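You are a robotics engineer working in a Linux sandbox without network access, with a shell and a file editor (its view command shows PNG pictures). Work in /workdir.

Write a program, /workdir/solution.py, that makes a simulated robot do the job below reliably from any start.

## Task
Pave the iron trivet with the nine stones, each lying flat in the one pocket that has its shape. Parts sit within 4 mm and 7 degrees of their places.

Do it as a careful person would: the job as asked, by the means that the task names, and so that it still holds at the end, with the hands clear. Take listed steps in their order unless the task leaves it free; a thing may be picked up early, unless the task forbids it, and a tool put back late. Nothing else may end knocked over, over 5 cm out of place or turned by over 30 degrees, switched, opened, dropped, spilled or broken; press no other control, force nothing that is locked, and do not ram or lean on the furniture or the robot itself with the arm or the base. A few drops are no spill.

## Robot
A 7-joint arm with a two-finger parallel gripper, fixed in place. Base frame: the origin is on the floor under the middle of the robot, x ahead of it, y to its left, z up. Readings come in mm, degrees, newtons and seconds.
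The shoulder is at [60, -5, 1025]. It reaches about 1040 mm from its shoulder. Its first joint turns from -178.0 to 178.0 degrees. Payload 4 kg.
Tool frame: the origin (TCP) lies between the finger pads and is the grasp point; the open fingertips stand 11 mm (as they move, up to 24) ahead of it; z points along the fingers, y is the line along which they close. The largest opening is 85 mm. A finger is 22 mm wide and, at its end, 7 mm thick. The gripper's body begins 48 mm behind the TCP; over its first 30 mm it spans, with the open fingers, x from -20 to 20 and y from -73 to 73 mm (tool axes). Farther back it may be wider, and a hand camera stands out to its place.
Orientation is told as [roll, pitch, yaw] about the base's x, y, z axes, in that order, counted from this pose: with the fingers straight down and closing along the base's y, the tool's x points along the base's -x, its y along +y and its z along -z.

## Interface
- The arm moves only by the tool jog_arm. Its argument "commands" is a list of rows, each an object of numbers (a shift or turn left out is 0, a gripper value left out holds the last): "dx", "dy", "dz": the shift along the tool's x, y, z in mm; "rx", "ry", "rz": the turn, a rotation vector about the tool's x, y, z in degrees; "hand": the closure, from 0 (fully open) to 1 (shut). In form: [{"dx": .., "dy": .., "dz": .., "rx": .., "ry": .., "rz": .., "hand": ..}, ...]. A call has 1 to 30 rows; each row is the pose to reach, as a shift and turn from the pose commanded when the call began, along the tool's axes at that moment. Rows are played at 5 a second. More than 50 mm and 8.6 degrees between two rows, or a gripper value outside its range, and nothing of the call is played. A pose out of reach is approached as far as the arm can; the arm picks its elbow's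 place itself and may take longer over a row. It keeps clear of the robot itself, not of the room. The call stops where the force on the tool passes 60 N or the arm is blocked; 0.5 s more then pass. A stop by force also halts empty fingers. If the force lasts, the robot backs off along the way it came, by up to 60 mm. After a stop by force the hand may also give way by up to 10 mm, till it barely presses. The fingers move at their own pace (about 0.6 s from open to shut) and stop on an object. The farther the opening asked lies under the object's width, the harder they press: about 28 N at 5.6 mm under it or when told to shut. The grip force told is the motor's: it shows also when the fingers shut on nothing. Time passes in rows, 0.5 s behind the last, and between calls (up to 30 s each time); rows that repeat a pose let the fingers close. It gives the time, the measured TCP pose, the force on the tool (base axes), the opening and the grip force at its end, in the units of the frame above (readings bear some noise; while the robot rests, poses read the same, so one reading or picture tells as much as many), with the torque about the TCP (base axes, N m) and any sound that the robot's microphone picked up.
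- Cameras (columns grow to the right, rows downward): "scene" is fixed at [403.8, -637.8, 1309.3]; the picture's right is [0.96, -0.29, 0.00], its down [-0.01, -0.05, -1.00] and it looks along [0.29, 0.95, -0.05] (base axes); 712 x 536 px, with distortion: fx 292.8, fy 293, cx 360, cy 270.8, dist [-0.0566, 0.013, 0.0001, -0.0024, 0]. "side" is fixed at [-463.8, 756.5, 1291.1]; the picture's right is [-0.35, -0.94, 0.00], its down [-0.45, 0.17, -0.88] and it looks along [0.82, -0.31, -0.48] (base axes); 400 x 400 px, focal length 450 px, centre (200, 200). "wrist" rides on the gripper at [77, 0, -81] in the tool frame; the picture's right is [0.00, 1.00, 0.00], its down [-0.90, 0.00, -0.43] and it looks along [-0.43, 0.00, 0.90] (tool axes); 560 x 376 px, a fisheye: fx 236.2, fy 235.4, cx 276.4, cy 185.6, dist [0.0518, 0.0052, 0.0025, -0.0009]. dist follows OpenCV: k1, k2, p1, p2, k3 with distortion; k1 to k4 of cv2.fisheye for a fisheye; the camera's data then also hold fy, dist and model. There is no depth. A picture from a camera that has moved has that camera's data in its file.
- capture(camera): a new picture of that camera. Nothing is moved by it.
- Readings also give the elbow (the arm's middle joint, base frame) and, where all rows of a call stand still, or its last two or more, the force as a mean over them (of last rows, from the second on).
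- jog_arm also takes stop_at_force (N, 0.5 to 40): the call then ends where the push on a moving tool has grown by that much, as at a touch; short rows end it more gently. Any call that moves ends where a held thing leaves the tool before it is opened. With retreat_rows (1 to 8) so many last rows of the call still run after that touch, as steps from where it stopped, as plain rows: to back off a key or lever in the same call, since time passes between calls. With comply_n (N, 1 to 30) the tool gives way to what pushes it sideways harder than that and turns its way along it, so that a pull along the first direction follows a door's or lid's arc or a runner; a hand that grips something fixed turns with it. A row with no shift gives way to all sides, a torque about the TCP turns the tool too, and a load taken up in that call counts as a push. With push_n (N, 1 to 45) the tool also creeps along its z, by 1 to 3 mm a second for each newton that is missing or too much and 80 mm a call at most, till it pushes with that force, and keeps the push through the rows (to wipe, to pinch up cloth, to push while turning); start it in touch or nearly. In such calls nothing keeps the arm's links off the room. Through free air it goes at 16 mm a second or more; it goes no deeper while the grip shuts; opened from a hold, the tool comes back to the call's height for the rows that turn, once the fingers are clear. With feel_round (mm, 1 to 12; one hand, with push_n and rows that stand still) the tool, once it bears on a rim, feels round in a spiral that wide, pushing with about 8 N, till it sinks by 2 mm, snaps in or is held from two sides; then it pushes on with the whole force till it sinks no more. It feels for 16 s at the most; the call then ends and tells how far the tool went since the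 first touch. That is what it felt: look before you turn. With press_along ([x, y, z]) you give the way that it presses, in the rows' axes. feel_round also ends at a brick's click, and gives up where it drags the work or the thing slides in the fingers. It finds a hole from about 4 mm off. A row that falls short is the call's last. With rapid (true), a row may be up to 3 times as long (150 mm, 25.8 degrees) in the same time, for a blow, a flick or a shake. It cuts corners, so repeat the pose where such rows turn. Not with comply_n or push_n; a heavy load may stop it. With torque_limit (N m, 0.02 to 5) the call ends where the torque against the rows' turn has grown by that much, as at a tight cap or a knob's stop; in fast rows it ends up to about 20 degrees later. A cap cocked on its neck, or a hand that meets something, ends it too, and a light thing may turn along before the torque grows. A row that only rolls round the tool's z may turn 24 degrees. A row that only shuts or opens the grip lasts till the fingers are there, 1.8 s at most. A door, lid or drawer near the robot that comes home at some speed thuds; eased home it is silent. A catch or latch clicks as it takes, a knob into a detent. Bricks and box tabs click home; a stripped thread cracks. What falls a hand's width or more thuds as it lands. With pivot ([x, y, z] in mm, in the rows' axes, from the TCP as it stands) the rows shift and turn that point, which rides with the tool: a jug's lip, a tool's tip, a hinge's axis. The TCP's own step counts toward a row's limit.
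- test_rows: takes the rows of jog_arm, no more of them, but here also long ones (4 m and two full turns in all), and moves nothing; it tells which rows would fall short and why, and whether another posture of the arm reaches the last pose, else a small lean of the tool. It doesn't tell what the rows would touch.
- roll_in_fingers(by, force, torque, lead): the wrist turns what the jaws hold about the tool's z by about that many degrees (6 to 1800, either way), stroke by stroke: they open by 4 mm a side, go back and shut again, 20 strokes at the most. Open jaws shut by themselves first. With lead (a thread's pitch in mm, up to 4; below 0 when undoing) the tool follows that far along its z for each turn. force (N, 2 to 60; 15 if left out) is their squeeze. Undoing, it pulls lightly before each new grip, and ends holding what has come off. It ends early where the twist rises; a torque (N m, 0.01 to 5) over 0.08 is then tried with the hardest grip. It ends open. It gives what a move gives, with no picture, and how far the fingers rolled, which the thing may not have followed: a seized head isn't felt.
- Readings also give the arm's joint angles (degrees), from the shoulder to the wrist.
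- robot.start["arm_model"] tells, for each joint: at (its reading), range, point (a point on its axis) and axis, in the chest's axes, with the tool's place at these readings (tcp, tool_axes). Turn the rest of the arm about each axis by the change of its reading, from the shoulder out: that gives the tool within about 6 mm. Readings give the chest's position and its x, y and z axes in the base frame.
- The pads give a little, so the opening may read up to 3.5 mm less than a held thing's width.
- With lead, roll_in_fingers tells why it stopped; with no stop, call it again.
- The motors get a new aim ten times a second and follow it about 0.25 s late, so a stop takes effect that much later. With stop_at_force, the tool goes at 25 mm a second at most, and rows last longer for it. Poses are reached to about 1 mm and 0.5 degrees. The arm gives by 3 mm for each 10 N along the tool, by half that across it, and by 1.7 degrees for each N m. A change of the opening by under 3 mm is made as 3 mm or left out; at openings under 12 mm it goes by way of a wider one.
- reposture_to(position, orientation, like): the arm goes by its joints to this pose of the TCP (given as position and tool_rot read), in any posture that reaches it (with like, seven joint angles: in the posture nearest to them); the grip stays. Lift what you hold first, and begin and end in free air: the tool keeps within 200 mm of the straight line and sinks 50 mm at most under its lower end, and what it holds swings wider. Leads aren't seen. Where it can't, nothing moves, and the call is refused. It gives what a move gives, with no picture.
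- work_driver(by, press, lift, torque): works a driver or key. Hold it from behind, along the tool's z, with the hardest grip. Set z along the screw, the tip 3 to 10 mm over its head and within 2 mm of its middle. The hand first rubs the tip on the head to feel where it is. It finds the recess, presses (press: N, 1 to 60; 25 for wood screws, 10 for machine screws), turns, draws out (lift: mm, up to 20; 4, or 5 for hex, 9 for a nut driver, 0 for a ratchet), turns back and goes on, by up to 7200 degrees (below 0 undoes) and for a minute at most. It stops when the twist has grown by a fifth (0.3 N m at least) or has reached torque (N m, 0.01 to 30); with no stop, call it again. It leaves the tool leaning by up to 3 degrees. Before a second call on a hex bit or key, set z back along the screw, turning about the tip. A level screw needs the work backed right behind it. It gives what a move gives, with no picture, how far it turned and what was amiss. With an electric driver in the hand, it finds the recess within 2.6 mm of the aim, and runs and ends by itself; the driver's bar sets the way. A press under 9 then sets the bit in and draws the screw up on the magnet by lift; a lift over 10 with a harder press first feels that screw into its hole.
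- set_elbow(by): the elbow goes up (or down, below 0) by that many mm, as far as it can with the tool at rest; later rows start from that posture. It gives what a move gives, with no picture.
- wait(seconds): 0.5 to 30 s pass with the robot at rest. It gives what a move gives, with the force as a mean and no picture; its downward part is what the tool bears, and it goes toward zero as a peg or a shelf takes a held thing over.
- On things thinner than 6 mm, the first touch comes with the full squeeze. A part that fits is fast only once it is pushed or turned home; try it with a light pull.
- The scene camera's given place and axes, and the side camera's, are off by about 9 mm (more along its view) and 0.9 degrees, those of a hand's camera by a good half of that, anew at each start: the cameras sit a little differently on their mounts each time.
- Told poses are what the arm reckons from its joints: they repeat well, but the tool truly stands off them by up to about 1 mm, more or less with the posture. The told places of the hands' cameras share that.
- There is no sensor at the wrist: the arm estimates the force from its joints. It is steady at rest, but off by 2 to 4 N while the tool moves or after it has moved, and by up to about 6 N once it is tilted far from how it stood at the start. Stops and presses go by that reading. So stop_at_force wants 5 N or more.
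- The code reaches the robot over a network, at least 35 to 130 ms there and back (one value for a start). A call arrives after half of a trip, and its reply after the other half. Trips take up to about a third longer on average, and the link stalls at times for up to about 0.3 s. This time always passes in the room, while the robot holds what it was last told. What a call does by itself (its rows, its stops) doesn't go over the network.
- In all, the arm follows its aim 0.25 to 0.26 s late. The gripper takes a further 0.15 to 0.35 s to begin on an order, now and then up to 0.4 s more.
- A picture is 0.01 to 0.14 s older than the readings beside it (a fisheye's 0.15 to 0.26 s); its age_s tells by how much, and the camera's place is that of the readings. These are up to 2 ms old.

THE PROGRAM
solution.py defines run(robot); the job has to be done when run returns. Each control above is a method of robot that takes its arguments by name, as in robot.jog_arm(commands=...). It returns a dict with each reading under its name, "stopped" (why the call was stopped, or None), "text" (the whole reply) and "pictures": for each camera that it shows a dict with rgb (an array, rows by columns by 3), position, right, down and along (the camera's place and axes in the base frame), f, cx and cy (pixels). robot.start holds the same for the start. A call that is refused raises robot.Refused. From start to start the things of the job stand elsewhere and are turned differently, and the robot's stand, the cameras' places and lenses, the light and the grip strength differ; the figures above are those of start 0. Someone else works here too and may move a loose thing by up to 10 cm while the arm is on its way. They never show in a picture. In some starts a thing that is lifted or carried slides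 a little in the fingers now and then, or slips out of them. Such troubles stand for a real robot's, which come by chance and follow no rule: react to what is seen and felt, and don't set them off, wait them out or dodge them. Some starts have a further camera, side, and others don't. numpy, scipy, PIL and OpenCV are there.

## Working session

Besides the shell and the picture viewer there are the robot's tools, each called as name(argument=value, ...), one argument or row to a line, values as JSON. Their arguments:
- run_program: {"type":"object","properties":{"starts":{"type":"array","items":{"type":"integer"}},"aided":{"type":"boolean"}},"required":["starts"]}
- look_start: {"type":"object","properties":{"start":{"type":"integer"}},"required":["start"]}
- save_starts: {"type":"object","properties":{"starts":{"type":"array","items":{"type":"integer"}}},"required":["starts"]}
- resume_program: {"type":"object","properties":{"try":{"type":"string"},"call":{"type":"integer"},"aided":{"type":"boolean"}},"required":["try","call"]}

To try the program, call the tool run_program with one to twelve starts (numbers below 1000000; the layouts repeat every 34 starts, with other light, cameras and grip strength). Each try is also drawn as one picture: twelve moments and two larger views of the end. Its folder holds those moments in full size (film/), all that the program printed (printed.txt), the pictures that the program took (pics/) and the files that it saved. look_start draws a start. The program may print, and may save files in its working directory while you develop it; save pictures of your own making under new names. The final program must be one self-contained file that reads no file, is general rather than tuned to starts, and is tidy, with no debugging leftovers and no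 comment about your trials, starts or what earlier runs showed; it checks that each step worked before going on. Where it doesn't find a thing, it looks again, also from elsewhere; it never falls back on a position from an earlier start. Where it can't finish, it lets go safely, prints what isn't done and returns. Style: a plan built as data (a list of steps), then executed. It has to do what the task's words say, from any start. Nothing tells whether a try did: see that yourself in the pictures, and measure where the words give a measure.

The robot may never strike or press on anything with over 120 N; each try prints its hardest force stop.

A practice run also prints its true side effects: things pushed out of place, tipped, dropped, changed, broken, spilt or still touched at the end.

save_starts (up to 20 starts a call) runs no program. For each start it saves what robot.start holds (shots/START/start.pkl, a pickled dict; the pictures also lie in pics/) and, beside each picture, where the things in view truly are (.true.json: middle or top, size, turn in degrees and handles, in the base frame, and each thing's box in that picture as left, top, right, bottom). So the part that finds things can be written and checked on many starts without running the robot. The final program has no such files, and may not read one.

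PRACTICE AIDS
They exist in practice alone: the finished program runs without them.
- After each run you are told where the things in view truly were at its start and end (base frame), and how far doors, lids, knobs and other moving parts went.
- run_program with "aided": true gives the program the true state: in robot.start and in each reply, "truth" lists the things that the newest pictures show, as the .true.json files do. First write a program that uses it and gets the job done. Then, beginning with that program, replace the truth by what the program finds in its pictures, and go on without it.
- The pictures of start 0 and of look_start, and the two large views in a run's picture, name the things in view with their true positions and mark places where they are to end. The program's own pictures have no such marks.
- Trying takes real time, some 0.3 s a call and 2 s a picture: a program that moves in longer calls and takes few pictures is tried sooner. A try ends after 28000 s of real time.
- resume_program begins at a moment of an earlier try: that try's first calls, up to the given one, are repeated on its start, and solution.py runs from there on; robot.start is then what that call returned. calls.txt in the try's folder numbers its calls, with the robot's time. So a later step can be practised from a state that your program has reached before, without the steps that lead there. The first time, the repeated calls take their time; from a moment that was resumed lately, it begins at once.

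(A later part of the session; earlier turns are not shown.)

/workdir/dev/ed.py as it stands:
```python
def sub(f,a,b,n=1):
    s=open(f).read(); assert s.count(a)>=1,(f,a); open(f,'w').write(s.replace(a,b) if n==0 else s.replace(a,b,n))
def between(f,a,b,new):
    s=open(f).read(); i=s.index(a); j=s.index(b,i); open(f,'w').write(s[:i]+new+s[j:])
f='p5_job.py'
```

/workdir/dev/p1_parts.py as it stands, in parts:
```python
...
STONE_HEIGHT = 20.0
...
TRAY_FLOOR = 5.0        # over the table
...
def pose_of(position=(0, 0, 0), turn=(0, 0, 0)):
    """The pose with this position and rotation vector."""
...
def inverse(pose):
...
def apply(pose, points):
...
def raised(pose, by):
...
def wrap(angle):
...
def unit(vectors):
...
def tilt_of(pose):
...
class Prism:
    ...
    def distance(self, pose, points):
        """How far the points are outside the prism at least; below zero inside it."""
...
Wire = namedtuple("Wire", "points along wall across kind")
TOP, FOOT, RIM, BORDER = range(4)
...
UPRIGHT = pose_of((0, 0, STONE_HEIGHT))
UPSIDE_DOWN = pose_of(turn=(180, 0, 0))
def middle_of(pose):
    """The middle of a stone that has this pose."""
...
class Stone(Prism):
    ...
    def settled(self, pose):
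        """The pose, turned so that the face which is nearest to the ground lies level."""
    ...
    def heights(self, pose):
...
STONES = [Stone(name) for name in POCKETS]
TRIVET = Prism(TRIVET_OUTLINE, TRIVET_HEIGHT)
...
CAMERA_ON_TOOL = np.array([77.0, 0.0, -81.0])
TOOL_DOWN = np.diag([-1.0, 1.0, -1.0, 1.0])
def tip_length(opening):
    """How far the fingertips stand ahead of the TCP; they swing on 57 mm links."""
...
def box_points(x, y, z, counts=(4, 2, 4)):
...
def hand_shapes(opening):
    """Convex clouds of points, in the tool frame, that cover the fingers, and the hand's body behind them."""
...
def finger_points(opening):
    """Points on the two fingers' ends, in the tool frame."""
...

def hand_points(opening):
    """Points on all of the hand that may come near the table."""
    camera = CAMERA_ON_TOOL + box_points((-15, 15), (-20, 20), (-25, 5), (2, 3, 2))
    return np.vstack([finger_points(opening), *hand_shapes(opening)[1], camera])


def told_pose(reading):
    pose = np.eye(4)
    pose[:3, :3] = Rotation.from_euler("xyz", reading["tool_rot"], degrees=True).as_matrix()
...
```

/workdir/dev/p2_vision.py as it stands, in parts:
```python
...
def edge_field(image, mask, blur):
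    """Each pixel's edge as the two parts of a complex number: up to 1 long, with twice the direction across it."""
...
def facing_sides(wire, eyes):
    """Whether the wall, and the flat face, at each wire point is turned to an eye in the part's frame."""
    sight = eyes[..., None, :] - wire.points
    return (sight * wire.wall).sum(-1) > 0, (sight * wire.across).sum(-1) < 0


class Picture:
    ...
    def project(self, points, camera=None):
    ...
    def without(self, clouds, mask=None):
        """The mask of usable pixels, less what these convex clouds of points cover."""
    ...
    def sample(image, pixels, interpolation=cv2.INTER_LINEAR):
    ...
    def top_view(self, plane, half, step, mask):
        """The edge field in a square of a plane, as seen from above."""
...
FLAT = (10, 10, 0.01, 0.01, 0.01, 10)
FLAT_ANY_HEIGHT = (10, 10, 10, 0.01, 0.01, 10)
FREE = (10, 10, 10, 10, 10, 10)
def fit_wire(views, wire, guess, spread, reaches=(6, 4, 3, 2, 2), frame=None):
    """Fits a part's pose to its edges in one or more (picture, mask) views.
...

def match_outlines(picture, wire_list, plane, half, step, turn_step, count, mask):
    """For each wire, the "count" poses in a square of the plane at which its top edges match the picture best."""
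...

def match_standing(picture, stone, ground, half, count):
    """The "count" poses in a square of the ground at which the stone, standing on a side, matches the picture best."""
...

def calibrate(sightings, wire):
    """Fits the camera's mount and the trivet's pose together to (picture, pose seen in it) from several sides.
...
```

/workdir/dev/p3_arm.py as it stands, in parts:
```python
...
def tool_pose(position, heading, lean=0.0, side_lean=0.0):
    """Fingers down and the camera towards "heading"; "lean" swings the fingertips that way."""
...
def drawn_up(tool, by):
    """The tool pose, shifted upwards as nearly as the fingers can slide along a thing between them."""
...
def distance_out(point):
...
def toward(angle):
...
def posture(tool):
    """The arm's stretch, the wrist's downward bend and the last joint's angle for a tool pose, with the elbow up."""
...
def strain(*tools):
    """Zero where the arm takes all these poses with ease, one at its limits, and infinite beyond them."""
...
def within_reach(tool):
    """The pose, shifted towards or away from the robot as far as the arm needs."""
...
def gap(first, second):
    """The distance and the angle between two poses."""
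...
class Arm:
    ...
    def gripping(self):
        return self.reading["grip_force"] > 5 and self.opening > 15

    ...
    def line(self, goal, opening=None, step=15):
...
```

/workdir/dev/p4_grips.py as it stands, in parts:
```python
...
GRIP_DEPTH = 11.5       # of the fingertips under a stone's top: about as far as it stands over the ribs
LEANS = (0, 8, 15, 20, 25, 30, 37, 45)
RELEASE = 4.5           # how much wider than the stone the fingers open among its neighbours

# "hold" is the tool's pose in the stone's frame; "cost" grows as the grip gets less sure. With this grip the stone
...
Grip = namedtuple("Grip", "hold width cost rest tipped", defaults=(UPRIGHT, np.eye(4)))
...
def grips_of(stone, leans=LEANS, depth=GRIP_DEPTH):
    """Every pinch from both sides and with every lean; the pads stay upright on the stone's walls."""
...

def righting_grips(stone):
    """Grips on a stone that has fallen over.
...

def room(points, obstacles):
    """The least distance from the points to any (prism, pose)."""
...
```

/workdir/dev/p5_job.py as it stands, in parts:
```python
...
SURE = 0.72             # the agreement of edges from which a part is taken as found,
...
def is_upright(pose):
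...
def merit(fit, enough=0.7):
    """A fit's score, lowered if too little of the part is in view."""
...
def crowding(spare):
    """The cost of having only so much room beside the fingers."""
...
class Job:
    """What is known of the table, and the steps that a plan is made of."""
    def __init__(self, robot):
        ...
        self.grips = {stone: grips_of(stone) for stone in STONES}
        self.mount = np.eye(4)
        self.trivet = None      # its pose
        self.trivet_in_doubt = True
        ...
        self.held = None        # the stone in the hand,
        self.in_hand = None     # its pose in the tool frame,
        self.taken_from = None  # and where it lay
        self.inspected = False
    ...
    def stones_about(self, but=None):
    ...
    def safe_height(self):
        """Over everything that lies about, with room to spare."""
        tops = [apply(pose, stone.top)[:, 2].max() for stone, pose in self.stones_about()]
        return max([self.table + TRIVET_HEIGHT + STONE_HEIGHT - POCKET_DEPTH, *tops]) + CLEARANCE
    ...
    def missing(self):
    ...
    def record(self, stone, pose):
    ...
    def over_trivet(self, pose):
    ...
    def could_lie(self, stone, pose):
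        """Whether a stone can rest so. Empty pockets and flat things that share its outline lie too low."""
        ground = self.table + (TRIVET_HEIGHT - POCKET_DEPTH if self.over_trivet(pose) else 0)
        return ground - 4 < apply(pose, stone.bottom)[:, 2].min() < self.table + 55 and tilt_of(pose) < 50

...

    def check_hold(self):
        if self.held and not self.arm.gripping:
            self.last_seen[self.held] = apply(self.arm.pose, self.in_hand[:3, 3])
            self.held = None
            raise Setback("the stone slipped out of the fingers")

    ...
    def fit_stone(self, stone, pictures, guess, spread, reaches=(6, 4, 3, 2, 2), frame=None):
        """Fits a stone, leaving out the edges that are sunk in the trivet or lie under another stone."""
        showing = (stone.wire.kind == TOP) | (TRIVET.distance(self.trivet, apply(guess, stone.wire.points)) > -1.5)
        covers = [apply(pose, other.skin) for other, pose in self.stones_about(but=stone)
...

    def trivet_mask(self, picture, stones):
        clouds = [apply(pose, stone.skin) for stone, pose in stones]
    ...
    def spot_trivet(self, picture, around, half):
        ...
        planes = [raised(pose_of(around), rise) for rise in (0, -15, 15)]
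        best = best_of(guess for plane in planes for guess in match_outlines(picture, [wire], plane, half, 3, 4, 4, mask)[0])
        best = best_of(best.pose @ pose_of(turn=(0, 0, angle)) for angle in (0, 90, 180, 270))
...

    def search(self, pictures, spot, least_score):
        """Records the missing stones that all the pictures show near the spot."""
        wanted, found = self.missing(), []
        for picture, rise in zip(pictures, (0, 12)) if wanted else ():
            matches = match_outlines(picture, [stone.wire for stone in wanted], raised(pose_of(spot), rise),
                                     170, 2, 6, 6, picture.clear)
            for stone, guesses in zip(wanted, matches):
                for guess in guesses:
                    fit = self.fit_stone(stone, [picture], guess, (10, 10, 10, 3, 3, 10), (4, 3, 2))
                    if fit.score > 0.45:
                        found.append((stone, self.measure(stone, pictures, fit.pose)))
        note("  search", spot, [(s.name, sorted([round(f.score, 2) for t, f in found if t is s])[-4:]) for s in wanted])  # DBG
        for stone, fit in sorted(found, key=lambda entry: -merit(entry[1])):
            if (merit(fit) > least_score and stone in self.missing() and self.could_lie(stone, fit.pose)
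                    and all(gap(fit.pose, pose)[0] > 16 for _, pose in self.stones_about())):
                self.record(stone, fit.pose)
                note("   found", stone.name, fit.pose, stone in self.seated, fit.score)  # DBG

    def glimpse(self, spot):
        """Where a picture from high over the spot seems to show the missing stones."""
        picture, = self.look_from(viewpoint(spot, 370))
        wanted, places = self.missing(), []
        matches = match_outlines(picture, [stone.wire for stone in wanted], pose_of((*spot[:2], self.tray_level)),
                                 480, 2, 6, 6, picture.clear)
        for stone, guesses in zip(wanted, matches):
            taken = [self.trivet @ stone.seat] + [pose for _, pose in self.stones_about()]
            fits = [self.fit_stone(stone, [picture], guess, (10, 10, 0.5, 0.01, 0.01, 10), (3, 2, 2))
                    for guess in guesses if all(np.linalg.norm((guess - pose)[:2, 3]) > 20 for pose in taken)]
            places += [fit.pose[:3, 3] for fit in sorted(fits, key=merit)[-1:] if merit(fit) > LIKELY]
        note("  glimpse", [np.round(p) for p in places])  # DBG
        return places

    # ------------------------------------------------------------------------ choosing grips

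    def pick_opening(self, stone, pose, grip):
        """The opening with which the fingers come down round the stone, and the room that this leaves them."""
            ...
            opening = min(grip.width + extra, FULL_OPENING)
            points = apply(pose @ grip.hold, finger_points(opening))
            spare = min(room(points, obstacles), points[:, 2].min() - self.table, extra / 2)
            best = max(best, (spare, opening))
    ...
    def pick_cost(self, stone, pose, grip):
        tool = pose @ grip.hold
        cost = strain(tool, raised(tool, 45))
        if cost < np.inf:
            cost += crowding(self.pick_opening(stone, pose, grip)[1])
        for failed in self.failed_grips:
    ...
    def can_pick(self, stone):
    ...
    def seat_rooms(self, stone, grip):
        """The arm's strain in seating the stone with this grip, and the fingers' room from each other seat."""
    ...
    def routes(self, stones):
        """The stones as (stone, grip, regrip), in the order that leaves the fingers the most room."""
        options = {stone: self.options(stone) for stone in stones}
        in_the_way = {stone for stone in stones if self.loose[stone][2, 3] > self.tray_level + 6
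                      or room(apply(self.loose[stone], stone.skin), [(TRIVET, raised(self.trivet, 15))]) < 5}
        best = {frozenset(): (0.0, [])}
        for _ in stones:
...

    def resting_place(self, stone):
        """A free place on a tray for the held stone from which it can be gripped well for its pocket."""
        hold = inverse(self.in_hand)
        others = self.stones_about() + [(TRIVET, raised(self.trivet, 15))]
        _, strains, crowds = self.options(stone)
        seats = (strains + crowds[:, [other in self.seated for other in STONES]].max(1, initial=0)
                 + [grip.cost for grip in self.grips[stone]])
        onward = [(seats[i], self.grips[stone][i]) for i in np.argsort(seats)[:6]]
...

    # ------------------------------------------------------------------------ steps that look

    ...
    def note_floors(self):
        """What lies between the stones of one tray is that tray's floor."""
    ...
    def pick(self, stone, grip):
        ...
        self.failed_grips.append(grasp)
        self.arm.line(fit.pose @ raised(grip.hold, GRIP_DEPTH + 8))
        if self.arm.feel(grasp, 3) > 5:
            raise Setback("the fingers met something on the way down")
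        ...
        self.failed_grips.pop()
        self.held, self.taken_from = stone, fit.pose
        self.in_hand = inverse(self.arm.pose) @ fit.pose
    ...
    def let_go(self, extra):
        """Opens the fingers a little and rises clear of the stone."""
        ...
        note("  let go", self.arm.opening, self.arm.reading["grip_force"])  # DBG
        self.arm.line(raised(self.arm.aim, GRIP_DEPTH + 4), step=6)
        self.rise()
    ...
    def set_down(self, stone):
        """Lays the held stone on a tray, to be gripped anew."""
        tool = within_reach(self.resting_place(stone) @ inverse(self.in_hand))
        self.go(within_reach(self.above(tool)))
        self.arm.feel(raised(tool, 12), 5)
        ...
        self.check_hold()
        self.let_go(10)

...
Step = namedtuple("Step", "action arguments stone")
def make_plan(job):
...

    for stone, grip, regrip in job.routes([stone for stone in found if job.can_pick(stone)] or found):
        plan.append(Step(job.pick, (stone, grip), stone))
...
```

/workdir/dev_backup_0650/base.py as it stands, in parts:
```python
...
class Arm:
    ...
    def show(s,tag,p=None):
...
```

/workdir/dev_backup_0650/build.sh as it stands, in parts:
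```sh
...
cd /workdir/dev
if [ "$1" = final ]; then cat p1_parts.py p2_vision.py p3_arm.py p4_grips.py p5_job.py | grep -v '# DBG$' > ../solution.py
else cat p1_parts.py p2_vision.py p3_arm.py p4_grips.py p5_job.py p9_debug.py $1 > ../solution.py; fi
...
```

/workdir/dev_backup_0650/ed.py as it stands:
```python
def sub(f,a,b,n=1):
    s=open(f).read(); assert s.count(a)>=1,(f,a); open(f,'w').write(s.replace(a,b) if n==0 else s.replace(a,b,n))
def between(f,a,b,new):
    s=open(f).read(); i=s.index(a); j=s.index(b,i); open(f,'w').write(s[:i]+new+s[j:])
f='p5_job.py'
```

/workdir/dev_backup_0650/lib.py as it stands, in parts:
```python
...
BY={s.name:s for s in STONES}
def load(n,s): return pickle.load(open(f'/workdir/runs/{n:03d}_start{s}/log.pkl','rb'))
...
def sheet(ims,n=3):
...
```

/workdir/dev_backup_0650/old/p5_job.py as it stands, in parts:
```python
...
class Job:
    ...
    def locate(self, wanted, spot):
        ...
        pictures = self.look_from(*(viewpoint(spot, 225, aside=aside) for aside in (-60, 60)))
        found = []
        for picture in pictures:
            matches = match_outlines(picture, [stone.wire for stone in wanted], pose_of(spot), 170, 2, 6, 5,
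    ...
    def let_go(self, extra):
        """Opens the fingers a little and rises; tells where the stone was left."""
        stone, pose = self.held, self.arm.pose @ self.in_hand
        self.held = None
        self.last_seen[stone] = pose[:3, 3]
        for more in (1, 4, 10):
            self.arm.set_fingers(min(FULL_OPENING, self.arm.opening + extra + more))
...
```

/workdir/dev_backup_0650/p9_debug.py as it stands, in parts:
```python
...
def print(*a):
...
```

View /workdir/runs/010_start13/film.png

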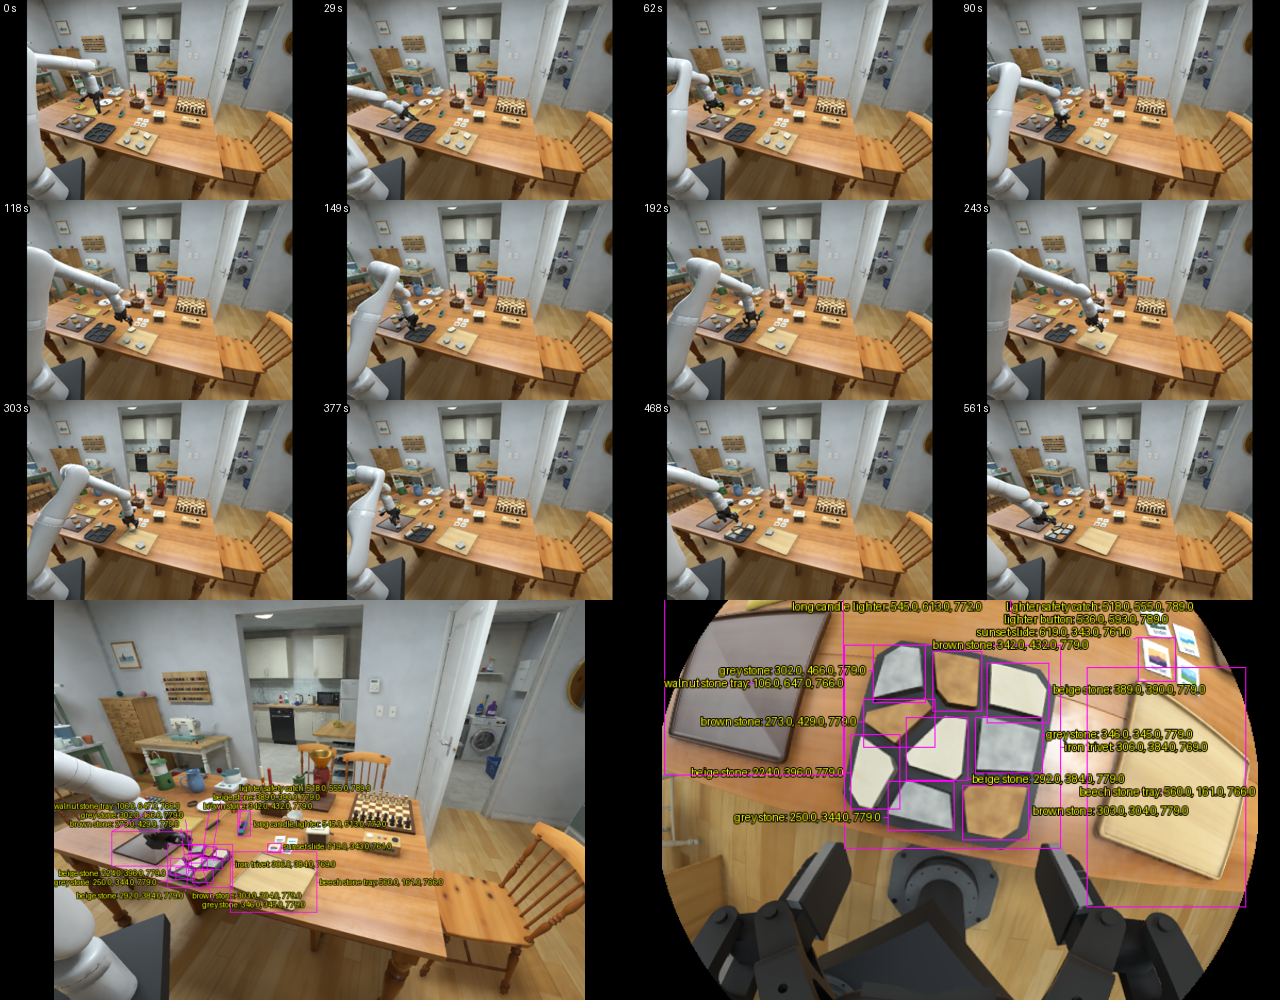

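```bash
cd /workdir/dev && cat > /tmp/e3.py <<'E'
exec(open('/workdir/dev/ed.py').read())
f='p1_parts.py'
between(f,'def hand_points','def told_pose','''def hand_points(opening):
    """Points on the fingers' ends, and on the parts farther back that come low when the hand leans."""
    body = np.vstack(hand_shapes(opening)[1])
    camera = CAMERA_ON_TOOL + box_points((-15, 15), (-20, 20), (-25, 5), (2, 3, 2))
    return np.vstack([finger_points(opening), body[body[:, 2] < tip_length(opening) - 30], camera])


''')
f='p4_grips.py'
between(f,'def righting_grips','def room(points','''def tipping(stone, towards, angle):
    """The turn that tips an upright stone in a direction, over its foremost foot."""
    pivot = pose_of((*(towards * (stone.polygon @ towards).max()), -STONE_HEIGHT))
    return pivot @ pose_of(turn=(-angle * towards[1], angle * towards[0], 0)) @ inverse(pivot)


def righting_grips(stone):
    """Grips on a stone that has fallen over, with which it is leant so far that it settles the right way up.

    One that lies upside down may have to be laid elsewhere first; one that stands is taken by its faces.
    """
    def from_below(grip):
        return pose_of((0, 0, -STONE_HEIGHT)) @ np.diag([1, 1, -1, 1]) @ grip.hold @ np.diag([1, -1, 1, 1])

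    grips = [Grip(from_below(grip), grip.width, grip.cost + 20, UPSIDE_DOWN) for grip in grips_of(stone)]
    for lean, lean_back in ((58, 48), (58, 38), (50, 48)):
        for grip in grips_of(stone, [lean], GRIP_DEPTH + 3):
            tipped = tipping(stone, unit(grip.hold[:2, 2]), 180 - lean - lean_back)
            grips.append(Grip(from_below(grip), grip.width, grip.cost - (lean + lean_back - 100) / 4, UPRIGHT, tipped))
    for rest in stone.standing:
        up = rest[2, :2]
        crest = min(offset / (normal @ up) for normal, offset in zip(stone.normals, stone.offsets) if normal @ up > 0.01)
        for heading, lean in itertools.product((0, 180), (0, 15, 30)):
            tips = inverse(rest) @ tool_pose((0, 0, rest[2, 3] + crest - 13), heading, lean)
            hold = tips @ pose_of((0, 0, -tip_length(STONE_HEIGHT)))
            grips.append(Grip(hold, STONE_HEIGHT, 0.0, UPRIGHT, tipping(stone, -up, 50)))
    return grips


''')
sub('p3_arm.py','self.opening > 15','self.opening > 12')

f='p5_job.py'
sub(f,'''        self.mount = np.eye(4)
''','''        self.righting_grips = {stone: righting_grips(stone) for stone in STONES}
        self.mount = np.eye(4)
''')
sub(f,'''        self.in_hand = None     # its pose in the tool frame,
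''','''        self.grip = None        # the grip it was taken with,
        self.in_hand = None     # its pose in the tool frame,
''')
sub(f,"tops = [apply(pose, stone.top)[:, 2].max() for stone, pose in self.stones_about()]","tops = [stone.heights(pose).max() for stone, pose in self.stones_about()]")
sub(f,"return ground - 4 < apply(pose, stone.bottom)[:, 2].min() < self.table + 55 and tilt_of(pose) < 50",'''return ground - 4 < stone.heights(pose).min() < self.table + 55

    def is_in_the_way(self, stone):
        pose = self.loose[stone]
        return (stone.heights(pose).max() > self.tray_level + 6
                or room(apply(pose, stone.skin), [(TRIVET, raised(self.trivet, 15))]) < 5)''')
sub(f,'''    def check_hold(self):''','''    def clear_of(self, stone, pose, tool):
        """The tool, drawn up from the stone until the fingertips are just over it."""
        tips = apply(tool, finger_points(self.arm.opening))[:, 2].min()
        return drawn_up(tool, stone.heights(pose).max() - tips + 6)

    def check_hold(self):''')
between(f,'''        showing = (stone.wire.kind == TOP)''','''    def trivet_mask''','''        from_below = apply(inverse(guess), pictures[0].camera[:3, 3])[2] < -STONE_HEIGHT / 2
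        wire = stone.wire_from_below if from_below else stone.wire
        showing = (wire.kind == TOP) | (TRIVET.distance(self.trivet, apply(guess, wire.points)) > -1.5)
        covers = [apply(pose, other.skin) for other, pose in self.stones_about(but=stone)
                  if middle_of(pose)[2] > middle_of(guess)[2] + 5 and np.linalg.norm((pose - guess)[:2, 3]) < 60]
        masks = [picture.between_fingers if stone is self.held else picture.without(covers) if covers else picture.clear
                 for picture in pictures]
        return fit_wire(list(zip(pictures, masks)), Wire(*(column[showing] for column in wire)),
                        guess, spread, reaches, frame)

    def measure(self, stone, pictures, guess):
        """Fits a loose stone. It is taken to rest flat, and on a tray, unless the pictures clearly say otherwise."""
        free = max((self.fit_stone(stone, pictures, guess, FREE, reaches) for reaches in ((3, 2, 2), (7, 5, 3, 2, 2))),
                   key=merit)
        flat = self.fit_stone(stone, pictures, stone.settled(free.pose), FLAT_ANY_HEIGHT, (4, 3, 2, 2))
        if gap(free.pose, stone.settled(free.pose))[1] > 5 and free.score > flat.score + 0.05:
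            return free
        rise = self.table + TRAY_FLOOR - stone.heights(flat.pose).min()
        if -5 < rise < 3.5 and not self.over_trivet(flat.pose):
            return flat._replace(pose=self.fit_stone(stone, pictures, raised(flat.pose, rise), FLAT, (4, 3, 2)).pose)
        return flat

''')
between(f,'''    def search(self''','''    def glimpse''','''    def search(self, pictures, spot, least_score):
        """Records the missing stones that the pictures show near the spot. Those seen before may have fallen over."""
        def guesses(picture, rise):
            plane = raised(pose_of(spot), rise)
            for stone in self.missing():
                if stone not in self.last_seen:
                    yield stone, match_outline(picture, stone.wire, plane, 170, 2, 6, 6, picture.clear)

        found = []
        for picture, rise in zip(pictures, (0, 12)):
            for stone in self.missing():
                for guess in self.guesses(stone, picture, spot + (0, 0, rise)):
                    fit = self.fit_stone(stone, [picture], guess, (10, 10, 10, 3, 3, 10), (4, 3, 2))
                    if fit.score > 0.45:
                        found.append((stone, self.measure(stone, pictures, fit.pose)))
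        note("  search", spot, [(s.name, sorted([(round(f.score, 2), round(tilt_of(f.pose))) for t, f in found if t is s])[-4:]) for s in self.missing()])  # DBG
        for stone, fit in sorted(found, key=lambda entry: -merit(entry[1])):
            if (merit(fit) > least_score and stone in self.missing() and self.could_lie(stone, fit.pose) and all(
                    np.linalg.norm(middle_of(fit.pose) - middle_of(pose)) > 16 for _, pose in self.stones_about())):
                self.record(stone, fit.pose)
                note("   found", stone.name, fit.pose, stone in self.seated, fit.score)  # DBG

    def guesses(self, stone, picture, spot):
        """Poses near the spot at which the stone may show. One that was seen before may have fallen over since."""
        ground = spot - (0, 0, STONE_HEIGHT)
        poses = match_outlines(picture, stone.wire, pose_of(spot), 170, 2, 6, 6, picture.clear)
        if stone in self.last_seen:
            mirrored = Wire(*(column * (1, -1, 1) for column in stone.wire[:-1]), stone.wire.kind)
            poses += [raised(pose, -STONE_HEIGHT) @ UPSIDE_DOWN
                      for pose in match_outlines(picture, mirrored, pose_of(spot), 170, 2, 6, 6, picture.clear)]
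            if np.linalg.norm((self.last_seen[stone] - spot)[:2]) < 100:
                poses += match_standing(picture, stone, ground, 110, 8)
        return poses

''')
between(f,'''        """Records the missing stones that the pictures show near the spot. Those''','''        found = []
        for picture, rise''','''        """Records the missing stones that all the pictures show near the spot."""
''')
between(f,'''        wanted, places = self.missing(), []''','''            taken = ''','''        plane, places = pose_of((*spot[:2], self.tray_level)), []
        for stone in self.missing():
            guesses = match_outlines(picture, stone.wire, plane, 480, 2, 6, 6, picture.clear)
''')
sub(f,"match_outlines(picture, [wire], plane, half, 3, 4, 4, mask)[0])","match_outlines(picture, wire, plane, half, 3, 4, 4, mask))")
sub(f,"points = apply(pose @ grip.hold, finger_points(opening))\n            spare","points = apply(pose @ grip.hold, hand_points(opening))\n            spare")
sub(f,'''        cost = strain(tool, raised(tool, 45))
        if cost < np.inf:
            cost += crowding(self.pick''','''        cost = strain(tool, raised(tool, 45)) if tool[2, 2] < -0.45 else np.inf
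        if cost < np.inf:
            cost += crowding(self.pick''')
between(f,'''        in_the_way = {stone for stone in stones if self.loose''','''        best = {frozenset()''','''        in_the_way = set(filter(self.is_in_the_way, stones))
''')
between(f,'''    def resting_place''','''    # ------------------------------------------------------------------------ steps that look''','''    def exposure(self, tool):
        """The cost of a hand that leans low over parts of the table where other things may stand."""
        clear = cv2.convexHull(np.vstack([(0, 0), apply(self.trivet, TRIVET.top)[:, :2], *self.floors]).astype("f4"))
        x, y, z = apply(tool, (0, 0, -150))
        return max(0, -cv2.pointPolygonTest(clear, (x, y), True) - 20) / 10 if z < self.table + 145 else 0

    def onward_grips(self, stone, rest):
        """The best (cost, grip) with which to go on once the stone has been set down in this rest."""
        if rest is UPSIDE_DOWN:
            return [(grip.cost, grip) for grip in self.righting_grips[stone]
                    if grip.rest is UPRIGHT and (rest @ grip.hold)[2, 2] < -0.45]
        strains, rooms = zip(*(self.seat_rooms(stone, grip) for grip in self.grips[stone]))
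        crowds = np.vectorize(crowding)(rooms)[:, [other in self.seated for other in STONES]].max(1, initial=0)
        costs = crowds + strains + [grip.cost for grip in self.grips[stone]]
        return [(costs[i], self.grips[stone][i]) for i in np.argsort(costs)[:6]]

    def resting_place(self, stone, grip, hold, onward):
        """The best (cost, pose) in which to let the stone go: over a free place on a tray, turned for the next grip."""
        others = self.stones_about(but=stone) + [(TRIVET, raised(self.trivet, 15))]
        hand = hand_points(grip.width + SET_FREE)

        def free(points):
            return min(room(points, others), 30)

        def reach(tool):
            return strain(tool, raised(tool, 45)) + self.exposure(tool)

        spots = [(np.array([x, y, self.table + TRAY_FLOOR]), floor) for floor in self.floors
                 for x in np.arange(floor[:, 0].min(), floor[:, 0].max(), 15)
                 for y in np.arange(floor[:, 1].min(), floor[:, 1].max(), 15)]
        ring = np.array([38 * toward(angle) for angle in range(0, 360, 30)]) + (0, 0, STONE_HEIGHT / 2)
        spots.sort(key=lambda entry: abs(distance_out(entry[0]) - 570) / 30 - free(entry[0] + ring)
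                   - 3 * min(0, cv2.pointPolygonTest(entry[1], tuple(entry[0][:2]), True) - 33))
        best = (np.inf, self.taken_from)
        for (spot, _), angle in itertools.product(spots[:5], range(0, 360, 15)):
            pose = pose_of(spot, (0, 0, angle)) @ grip.rest
            tool = pose @ grip.tipped @ hold
            cost = reach(tool)
            if cost < best[0] and apply(tool, hand)[:, 2].min() > spot[2] + 1:
                cost += 2 * crowding(free(np.vstack([apply(pose, stone.skin), apply(tool, hand)])) - 2)
                cost += min(100, *(later + reach(pose @ following.hold) for later, following in onward))
                if cost < best[0]:
                    best = (cost, pose @ grip.tipped)
        return best

    def righting_grip(self, stone):
        """The best grip on a stone that has fallen over."""
        pose = self.loose[stone]
        onward = {id(rest): self.onward_grips(stone, rest) for rest in (UPRIGHT, UPSIDE_DOWN)}

        def pick_cost(grip):
            tool = pose @ grip.hold
            return self.pick_cost(stone, pose, grip) + self.exposure(tool) + (tilt_of(tool @ TOOL_DOWN) / 40) ** 2

        best = (np.inf, self.righting_grips[stone][0])
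        for grip in sorted(self.righting_grips[stone], key=pick_cost):
            if pick_cost(grip) < best[0]:
                cost = pick_cost(grip) + self.resting_place(stone, grip, grip.hold, onward[id(grip.rest)])[0]
                note("  righting", pick_cost(grip), cost, grip.width, tilt_of(grip.tipped))  # DBG
                best = min(best, (cost, grip), key=lambda entry: entry[0])
        return best[1]

''')
sub(f,"        self.arm.line(fit.pose @ raised(grip.hold, GRIP_DEPTH + 8))\n","        self.arm.line(self.clear_of(stone, fit.pose, grasp))\n")
sub(f,"self.held, self.taken_from = stone, fit.pose","self.held, self.grip, self.taken_from = stone, grip, fit.pose")
sub(f,'''        self.last_seen[self.held] = apply(self.arm.pose, self.in_hand[:3, 3])
        self.held = None
        for more''','''        stone, pose = self.held, self.arm.pose @ self.in_hand
        self.last_seen[stone] = pose[:3, 3]
        self.held = None
        for more''')
sub(f,"self.arm.line(raised(self.arm.aim, GRIP_DEPTH + 4), step=6)","self.arm.line(self.clear_of(stone, pose, self.arm.aim), step=6)")
sub(f,'''        tool = within_reach(self.resting_place(stone) @ inverse(self.in_hand))
''','''        hold = inverse(self.in_hand)
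        cost, pose = self.resting_place(stone, self.grip, hold, self.onward_grips(stone, self.grip.rest))
        note("  resting place", cost, pose)  # DBG
        tool = within_reach(pose @ hold)
''')
sub(f,"self.let_go(10)","self.let_go(SET_FREE)",0)
sub('p4_grips.py',"among its neighbours\n","among its neighbours,\nSET_FREE = 12.0         # and on a tray\n")
sub(f,'''    for stone, grip, regrip in job.routes([stone for stone in found if job.can_pick(stone)] or found):''','''    upright = [stone for stone in found if is_upright(job.loose[stone])]
    for stone in found:
        if stone not in upright and (job.is_in_the_way(stone) or not upright):
            return [Step(job.pick, (stone, job.righting_grip(stone)), stone), Step(job.set_down, (stone,), stone)]

    for stone, grip, regrip in job.routes([stone for stone in upright if job.can_pick(stone)] or upright):''')

f='p2_vision.py'
between(f,'def match_outlines','def match_standing','''def match_outlines(picture, wire, plane, half, step, turn_step, count, mask):
    """The "count" poses in a square of the plane at which the wire's top edges match the picture best."""
    field = picture.top_view(plane, half, step, mask)
    size = len(field)
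    shape = (fft.next_fast_len(size + int(np.abs(wire.points).max() / step)),) * 2
    spectrum = fft.fft2(field.astype(np.complex64), shape)
    on_top = wire.kind != FOOT
    points = (wire.points[on_top] @ (1, 1j, 0)) / step
    directions = (wire.wall[on_top] @ (1, 1j, 0)) ** 2 / len(points)
    peaks = []
    for angle in np.arange(0, 360, turn_step):
        turn = np.exp(1j * np.radians(angle))
        template = np.zeros(shape, np.complex64)
        cells = tuple(np.round(part).astype(int) for part in ((points * turn).imag, (points * turn).real))
        np.add.at(template, cells, directions * turn ** 2)
        scores = fft.ifft2(spectrum * np.conj(fft.fft2(template))).real[:size, :size].copy()
        for _ in range(2):
            _, value, _, (column, row) = cv2.minMaxLoc(scores)
            peaks.append((value, column * step - half, row * step - half, angle))
            cv2.circle(scores, (column, row), int(20 / step), 0, -1)
    chosen = []
    for peak in sorted(peaks, reverse=True):
        if len(chosen) < count and all(np.hypot(peak[1] - x, peak[2] - y) > 5 or abs(wrap(peak[3] - angle)) > 15
                                       for _, x, y, angle in chosen):
            chosen.append(peak)
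    return [plane @ pose_of((x, y, 0), (0, 0, angle)) for _, x, y, angle in chosen]


''')
E
python3 /tmp/e3.py && cat > /tmp/t4.py <<'E'
exec(open('/workdir/dev/lib.py').read())
import time
def note(*a): print(*[fm(x) if isinstance(x,np.ndarray) and x.shape==(4,4) else x for x in a])
class R: pass
def jobat(e):
    r=R(); r.start=e['reading']; j=Job(r); j.mount=e['mount']; j.trivet=e['trivet']; j.calibrated=True
    j.loose={BY[k]:v for k,v in e['loose'].items()}; j.seated={BY[k]:v for k,v in e['seated'].items()}
    return j
for st,ii,name,at in ((9,(107,108),'beige corner',(560,380)),(10,(28,29),'brown wedge',(175,600)),(10,(44,45),'grey corner',(420,540))):
    L=load(10,st)
    j0=jobat([e for e in L if len(e['loose'])==9][0]); j0.note_floors()
    j=jobat(L[ii[0]]); j.floors=j0.floors
    print('---',st,[s.name for s in j.missing()], L[ii[0]]['reading']['position'], L[ii[1]]['reading']['position'])
    for s in j.missing(): j.last_seen[s]=np.array([*at,800.]) if s.name==name else np.zeros(3)
    t=time.time(); j.search([pic(L[i]) for i in ii],np.array([*at,j.tray_level]),SURE); print(time.time()-t)
    s=BY[name]
    if s in j.loose:
        print(middle_of(j.loose[s]),tilt_of(j.loose[s]),j.is_in_the_way(s))
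        t=time.time(); g=j.righting_grip(s); print(time.time()-t, g.width, g.cost, posture(j.loose[s]@g.hold))
E
python3 /tmp/t4.py
```

```text
--- 9 ['beige corner'] [510.1, 349.6, 913.0] [427.4, 436.5, 911.5]
  search [560.   380.   782.86] [('beige corner', [(np.float64(0.69), 90), (np.float64(0.69), 180), (np.float64(0.69), 180), (np.float64(0.7), 91)])]
14.998759984970093
--- 10 ['brown wedge'] [307.0, 552.3, 913.5] [193.6, 590.5, 913.0]
  search [175.   600.   783.91] [('brown wedge', [(np.float64(0.58), 95), (np.float64(0.6), 23), (np.float64(0.86), 170), (np.float64(0.86), 170)])]
   found brown wedge <160.35 621.08 766.44 | 150.70 -78.41 -2.24> False 0.8627818671035637
8.467414140701294
[161.4  622.52 776.28] 169.78093769124695 True
  righting 8.888886937108584 9.081577398266543 53.043103168681625 82.0
0.29561734199523926 53.043103168681625 5.672254600520665 (np.float64(615.2191312486793), np.float64(58.9207066715658), np.float64(116.78520292732448))
--- 10 ['grey corner'] [451.6, 455.3, 913.7] [354.2, 525.1, 913.4]
  search [420.   540.   783.91] [('grey corner', [(np.float64(0.62), 180), (np.float64(0.63), 180), (np.float64(0.91), 180), (np.float64(0.91), 180)])]
   found grey corner <424.74 557.93 776.89 | 99.13 150.24 0.00> False 0.9058904746987739
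12.664922952651978
[424.74 557.93 786.89] 179.99971345621464 True
  righting 20.157930620017694 23.106677566514684 51.460705724922235 0.0
  righting 20.27956228475326 23.22830923125025 51.460705724922235 0.0
  righting 20.585543562824967 23.534290509321956 51.460705724922235 0.0
  righting 20.63213303978258 23.58087998627957 51.460705724922235 0.0
  righting 20.76974390323863 23.71849084973562 53.26213392724441 0.0
  righting 20.805832617811777 23.754579564308766 47.68397304479198 0.0
  righting 20.891376636867232 23.84012358336422 53.26213392724441 0.0
  righting 20.918132230835084 23.866879177332073 51.460705724922235 0.0
  righting 20.927467353204413 23.876214299701402 47.68397304479198 0.0
  righting 21.146775043994445 24.095521990491434 51.460705724922235 0.0
  righting 21.197358850220276 24.146105796717265 53.26213392724441 0.0
  righting 21.228246451457327 24.176993397954316 47.68397304479198 0.0
  righting 21.233451318101277 24.182198264598266 47.68397304479198 0.0
  righting 21.34574640904905 24.294493355546038 51.460705724922235 0.0
  righting 21.460611844622147 24.409358791119136 47.68397304479198 0.0
  righting 21.52994818628846 24.47869513278545 53.26213392724441 0.0
  righting 21.566041905272353 24.514788851769342 47.68397304479198 0.0
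  righting 21.993658002647383 25.070940675876404 47.68397304479198 0.0
  righting 22.335149669722018 25.283896616219007 51.460705724922235 0.0
  righting 22.438409529027798 25.387156475524787 53.26213392724441 0.0
  righting 23.04342129732462 26.12070397055364 47.68397304479198 0.0
10.305346727371216 51.460705724922235 20.15793061996638 (np.float64(678.4287705256105), np.float64(71.17807839160622), np.float64(33.14493950587785))
```

```bash
cd /workdir/dev && cat >> lib.py <<'E'
class R: pass
def jobat(e):
    r=R(); r.start=e['reading']; j=Job(r); j.mount=e['mount']; j.trivet=e['trivet']; j.calibrated=True
    j.loose={BY[k]:v for k,v in e['loose'].items()}; j.seated={BY[k]:v for k,v in e['seated'].items()}
    return j
E
cat > /tmp/t5.py <<'E'
exec(open('/workdir/dev/lib.py').read())
L=load(10,9); s=BY['beige corner']; j=jobat(L[107]); ps=[pic(L[i]) for i in (107,108)]
ims=[]
for p in ps:
    for g in match_standing(p,s,np.array([560,380,763.]),110,4):
        f=j.fit_stone(s,[p],g,(10,10,10,3,3,10),(4,3,2)); m=j.measure(s,ps,f.pose)
        print(fm(g),round(f.score,2),middle_of(f.pose),round(m.score,2),round(m.seen,2),fm(m.pose),middle_of(m.pose))
        if f.score>.85: ims+=[crop(q,[(s,f.pose,(0,255,0))],half=60) for q in ps]
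sheet(ims,4)
E
python3 /tmp/t5.py
```

```text
<560.06 394.03 792.90 | -106.65 34.65 106.65> 0.97 [569.43 390.16 774.89] 0.7 1.12 <560.65 395.04 776.39 | -107.27 26.60 100.04> [568.71 389.11 776.61]
<552.93 334.11 790.43 | -97.98 0.00 69.28> 0.52 [556.71 324.85 794.56] 0.4 1.25 <546.31 329.82 787.92 | -102.17 2.17 62.66> [552.82 322.29 788.81]
<558.20 339.20 790.43 | -96.10 7.56 62.61> 0.57 [562.55 328.79 784.82] 0.36 1.25 <552.70 334.33 790.29 | -96.64 5.57 64.40> [558.91 326.49 790.29]
<459.95 412.53 790.43 | -68.49 58.50 7.07> 0.45 [447.18 408.76 785.14] 0.47 1.25 <447.73 425.98 798.73 | -54.02 82.72 29.23> [441.73 418.08 800.  ]
<580.31 390.42 785.73 | -48.32 94.83 -94.83> 0.9 [573.35 393.06 779.36] 0.79 1.14 <580.55 387.54 780.46 | -47.65 95.47 -95.47> [572.56 393.55 780.46]
<579.29 389.23 785.73 | -41.77 100.84 -100.84> 0.76 [567.95 399.49 793.38] 0.51 1.14 <578.15 390.18 785.59 | -47.21 95.90 -95.90> [570.23 396.28 785.59]
<543.76 410.32 785.73 | -82.67 -42.12 42.12> 0.51 [554.26 406.22 784.12] 0.61 0.77 <546.84 410.75 781.75 | -82.81 -41.74 41.74> [554.87 404.8  781.75]
<568.09 394.49 792.90 | 28.19 86.76 -28.19> 0.64 [562.07 400.01 789.63] 0.46 1.25 <570.79 394.62 789.92 | 23.56 91.51 -30.27> [562.52 400.23 790.44]
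```

View /tmp/v/a.jpg

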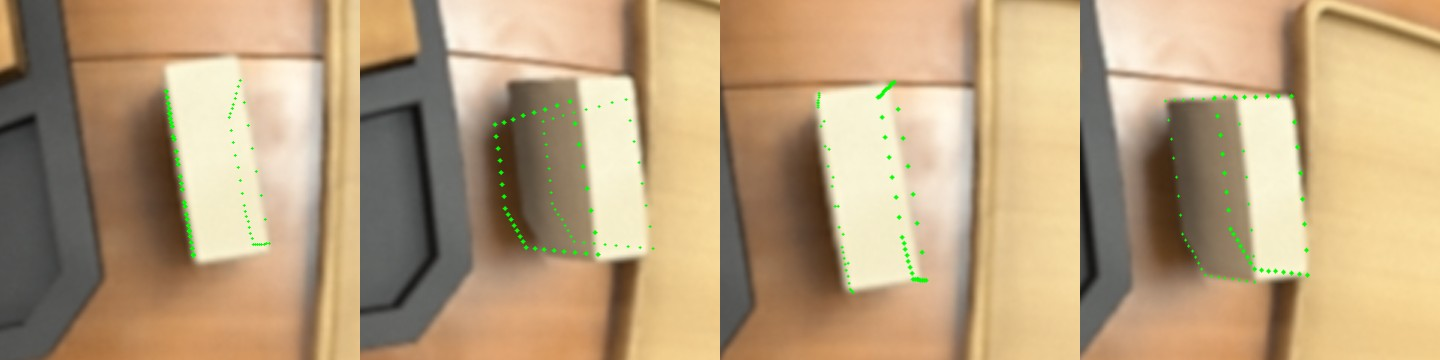

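```bash
cd /workdir/dev && cat > /tmp/e4.py <<'E'
exec(open('/workdir/dev/ed.py').read())
f='p2_vision.py'
sub(f,'''    """Whether the wall, and the flat face, at each wire point is turned to an eye in the part's frame."""
    sight = eyes[..., None, :] - wire.points
    return (sight * wire.wall).sum(-1) > 0, (sight * wire.across).sum(-1) < 0
''','''    """Whether an eye in the part's frame sees the wall at each wire point, and the flat face more than edge-on."""
    sight = unit(eyes[..., None, :] - wire.points)
    return (sight * wire.wall).sum(-1) > 0, (sight * unit(wire.across)).sum(-1) < -0.15
''')
between(f,'def match_standing','def calibrate','''def match_standing(pictures, stone, spots, count):
    """The "count" poses, on these spots of the ground, at which the stone standing on a side matches best."""
    fields = [edge_field(picture.image, picture.clear, 1.8) for picture in pictures]
    wire = Wire(*(column[::4] for column in stone.wire))
    peaks = []
    for rest, angle in itertools.product(stone.standing, range(0, 360, 9)):
        pose = pose_of(turn=(0, 0, angle)) @ rest
        scores = np.zeros(len(spots))
        for picture, field in zip(pictures, fields):
            shows = np.logical_or(*facing_sides(wire, apply(inverse(pose), picture.camera[:3, 3] - spots)))
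            pixels, ahead = (picture.project(spots[:, None] + apply(pose, points))
                             for points in (wire.points, wire.points + wire.along))
            across = unit(ahead - pixels) @ (1j, -1)
            matches = (picture.sample(field, pixels) @ (1, 1j) * np.conj(across) ** 2).real
            scores += (matches * shows).sum(1) / (shows.sum(1) + 10)
        peaks.append((scores.max(), pose_of(spots[scores.argmax()]) @ pose))
    return [pose for _, pose in sorted(peaks, key=lambda peak: -peak[0])[:count]]


''')
E
python3 /tmp/e4.py
cat > /tmp/t5.py <<'E'
exec(open('/workdir/dev/lib.py').read())
import time
L=load(10,9); s=BY['beige corner']; j=jobat(L[107]); ps=[pic(L[i]) for i in (107,108)]
ims=[]
for z in (762,770):
  spots=np.array([560,380,z])+box_points((-110,110),(-110,110),(0,0),(56,56,1))
  for p in ([ps[0]],[ps[1]],ps):
    t=time.time();G=match_standing(p,s,spots,5);print(z,len(p),time.time()-t)
    for g in G:
        f=j.fit_stone(s,p,g,(10,10,10,3,3,10),(4,3,2)); m=j.measure(s,ps,f.pose)
        print(fm(g),round(f.score,2),middle_of(f.pose),round(m.score,2),round(m.seen,2),fm(m.pose),middle_of(m.pose))
E
python3 /tmp/t5.py
```

```text
762 1 7.6631457805633545
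<542.93 325.07 789.43 | -97.98 0.00 69.28> 0.5 [555.21 320.85 790.59] 0.32 1.25 <550.03 328.18 780.06 | -97.22 3.28 66.43> [556.61 320.65 780.06]
<556.12 338.09 789.43 | -96.10 7.56 62.61> 0.52 [564.31 330.93 784.55] 0.34 1.25 <551.34 329.55 778.72 | -96.50 6.10 63.92> [557.46 321.64 778.72]
<581.07 362.93 789.43 | 0.00 97.98 -69.28> 0.63 [585.79 376.75 772.81] 0.33 1.25 <594.08 373.58 775.99 | -6.82 96.31 -63.28> [586.08 379.58 775.99]
<585.07 366.93 784.29 | 84.77 35.46 34.86> 0.49 [571.43 369.71 787.89] 0.34 1.16 <579.13 361.13 785.15 | 85.44 33.12 32.52> [572.44 368.56 785.15]
<579.88 365.91 784.29 | 86.63 28.49 27.88> 0.43 [574.45 375.53 786.53] 0.32 1.16 <583.19 374.29 782.32 | 98.52 38.02 29.35> [576.7  381.52 784.71]
762 1 7.820051908493042
<577.07 386.93 784.73 | -41.77 100.84 -100.84> 0.9 [573.35 393.06 779.36] 0.87 1.14 <579.63 388.15 782.08 | -47.93 95.20 -95.21> [571.6  394.11 782.08]
<578.09 388.12 784.73 | -48.32 94.83 -94.83> 0.89 [573.35 393.06 779.36] 0.87 1.14 <579.63 388.15 782.07 | -47.93 95.20 -95.21> [571.6  394.1  782.07]
<546.93 409.07 784.73 | -84.92 -35.18 35.18> 0.68 [561.41 398.17 765.4 ] 0.5 1.14 <551.96 405.68 770.35 | -76.40 -41.28 41.62> [560.02 399.85 769.37]
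<545.91 407.88 784.73 | -82.67 -42.12 42.12> 0.67 [561.49 398.09 765.22] 0.5 1.14 <552.02 405.82 770.48 | -76.15 -41.69 41.39> [560.1  400.02 769.5 ]
<578.91 393.46 784.73 | -54.33 88.65 -88.65> 0.89 [573.34 393.07 779.37] 0.87 1.14 <579.63 388.15 782.07 | -47.93 95.21 -95.21> [571.6  394.1  782.07]
762 2 14.828999042510986
<578.09 388.12 784.73 | -48.32 94.83 -94.83> 0.91 [571.97 393.9  782.07] 0.87 1.14 <579.64 388.15 782.07 | -47.93 95.20 -95.21> [571.6  394.1  782.07]
<457.07 413.07 789.43 | -63.64 63.64 0.00> 0.3 [450.6  405.38 787.3 ] 0.33 0.77 <461.42 414.11 797.88 | -71.44 60.39 -4.57> [454.59 406.84 798.49]
<455.88 418.09 789.43 | -68.49 58.50 7.07> 0.32 [446.67 409.54 783.75] 0.37 0.76 <439.67 424.22 775.15 | -82.43 62.18 8.50> [434.65 415.88 777.42]
<542.93 325.07 789.43 | -97.98 0.00 69.28> 0.27 [550.64 318.85 789.01] 0.38 1.25 <539.85 316.20 774.51 | -109.62 1.02 59.71> [546.38 308.94 776.63]
<541.91 407.88 784.29 | 48.71 -94.76 -95.10> 0.6 [551.71 400.8  781.62] 0.59 0.83 <543.66 406.75 781.58 | 48.29 -95.17 -95.51> [551.69 400.79 781.58]
770 1 7.694050550460815
<554.93 337.07 797.43 | -97.98 0.00 69.28> 0.52 [557.34 327.01 800.93] 0.34 1.25 <552.43 333.82 790.29 | -96.88 4.64 65.23> [558.79 326.1  790.29]
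<576.12 358.09 797.43 | -96.10 7.56 62.61> 0.33 [582.41 350.57 794.54] 0.34 1.25 <580.49 356.22 785.20 | -106.07 -8.82 53.32> [587.07 348.93 787.08]
<589.07 374.93 797.43 | 0.00 97.98 -69.28> 0.48 [581.16 381.81 794.9 ] 0.31 1.25 <585.61 369.98 790.29 | 0.65 98.12 -69.84> [578.64 377.15 790.29]
<579.88 365.91 792.29 | 86.63 28.49 27.88> 0.41 [572.   376.45 802.93] 0.33 1.16 <581.85 367.66 799.53 | 85.22 33.90 33.30> [575.03 374.97 799.53]
<561.91 435.88 797.43 | -99.45 -7.83 75.86> 0.62 [565.56 422.67 801.99] 0.46 1.25 <556.28 429.37 800.59 | -94.08 -4.35 80.04> [564.23 423.38 799.61]
770 1 7.23705267906189
<573.07 390.93 792.73 | -41.77 100.84 -100.84> 0.73 [568.31 398.91 792.3 ] 0.51 1.14 <579.06 390.05 785.59 | -49.24 93.92 -93.93> [570.84 395.74 785.59]
<566.09 396.12 799.90 | 28.19 86.76 -28.19> 0.64 [553.61 405.59 809.34] 0.69 0.72 <562.46 399.26 806.05 | 29.31 86.49 -29.31> [554.52 405.33 806.05]
<574.09 392.12 792.73 | -48.32 94.83 -94.83> 0.89 [573.31 393.08 779.44] 0.87 1.14 <579.63 388.15 782.07 | -47.93 95.20 -95.21> [571.6  394.1  782.07]
<566.91 401.46 799.90 | 21.17 88.18 -21.17> 0.6 [555.09 406.5  807.31] 0.69 0.72 <562.48 399.28 806.05 | 29.30 86.49 -29.30> [554.54 405.36 806.05]
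<461.07 425.07 797.43 | -63.64 63.64 0.00> 0.47 [450.42 422.1  799.27] 0.39 1.25 <449.49 425.47 760.78 | -61.41 65.81 -3.11> [441.95 418.91 760.78]
770 2 14.173141241073608
<465.07 409.07 797.43 | -63.64 63.64 0.00> 0.27 [462.18 400.01 801.19] 0.25 1.25 <475.13 401.35 797.56 | -64.97 62.29 1.90> [468.37 393.99 797.56]
<463.88 414.09 797.43 | -68.49 58.50 7.07> 0.4 [459.28 405.17 802.36] 0.41 0.76 <469.66 410.29 804.73 | -72.90 64.42 6.52> [463.67 402.38 805.99]
<541.91 407.88 792.29 | 48.71 -94.76 -95.10> 0.47 [550.88 402.21 787.37] 0.44 0.83 <541.29 407.25 785.15 | 48.85 -94.62 -94.97> [549.4  401.4  785.15]
<562.09 400.12 792.73 | -48.32 94.83 -94.83> 0.43 [553.33 405.55 788.36] 0.47 0.77 <558.95 397.82 785.59 | -47.86 95.28 -95.28> [550.93 403.79 785.59]
<545.91 411.88 792.73 | -82.67 -42.12 42.12> 0.44 [555.5  407.02 791.87] 0.61 0.77 <546.81 410.71 781.77 | -82.81 -41.72 41.72> [554.84 404.76 781.77]
```

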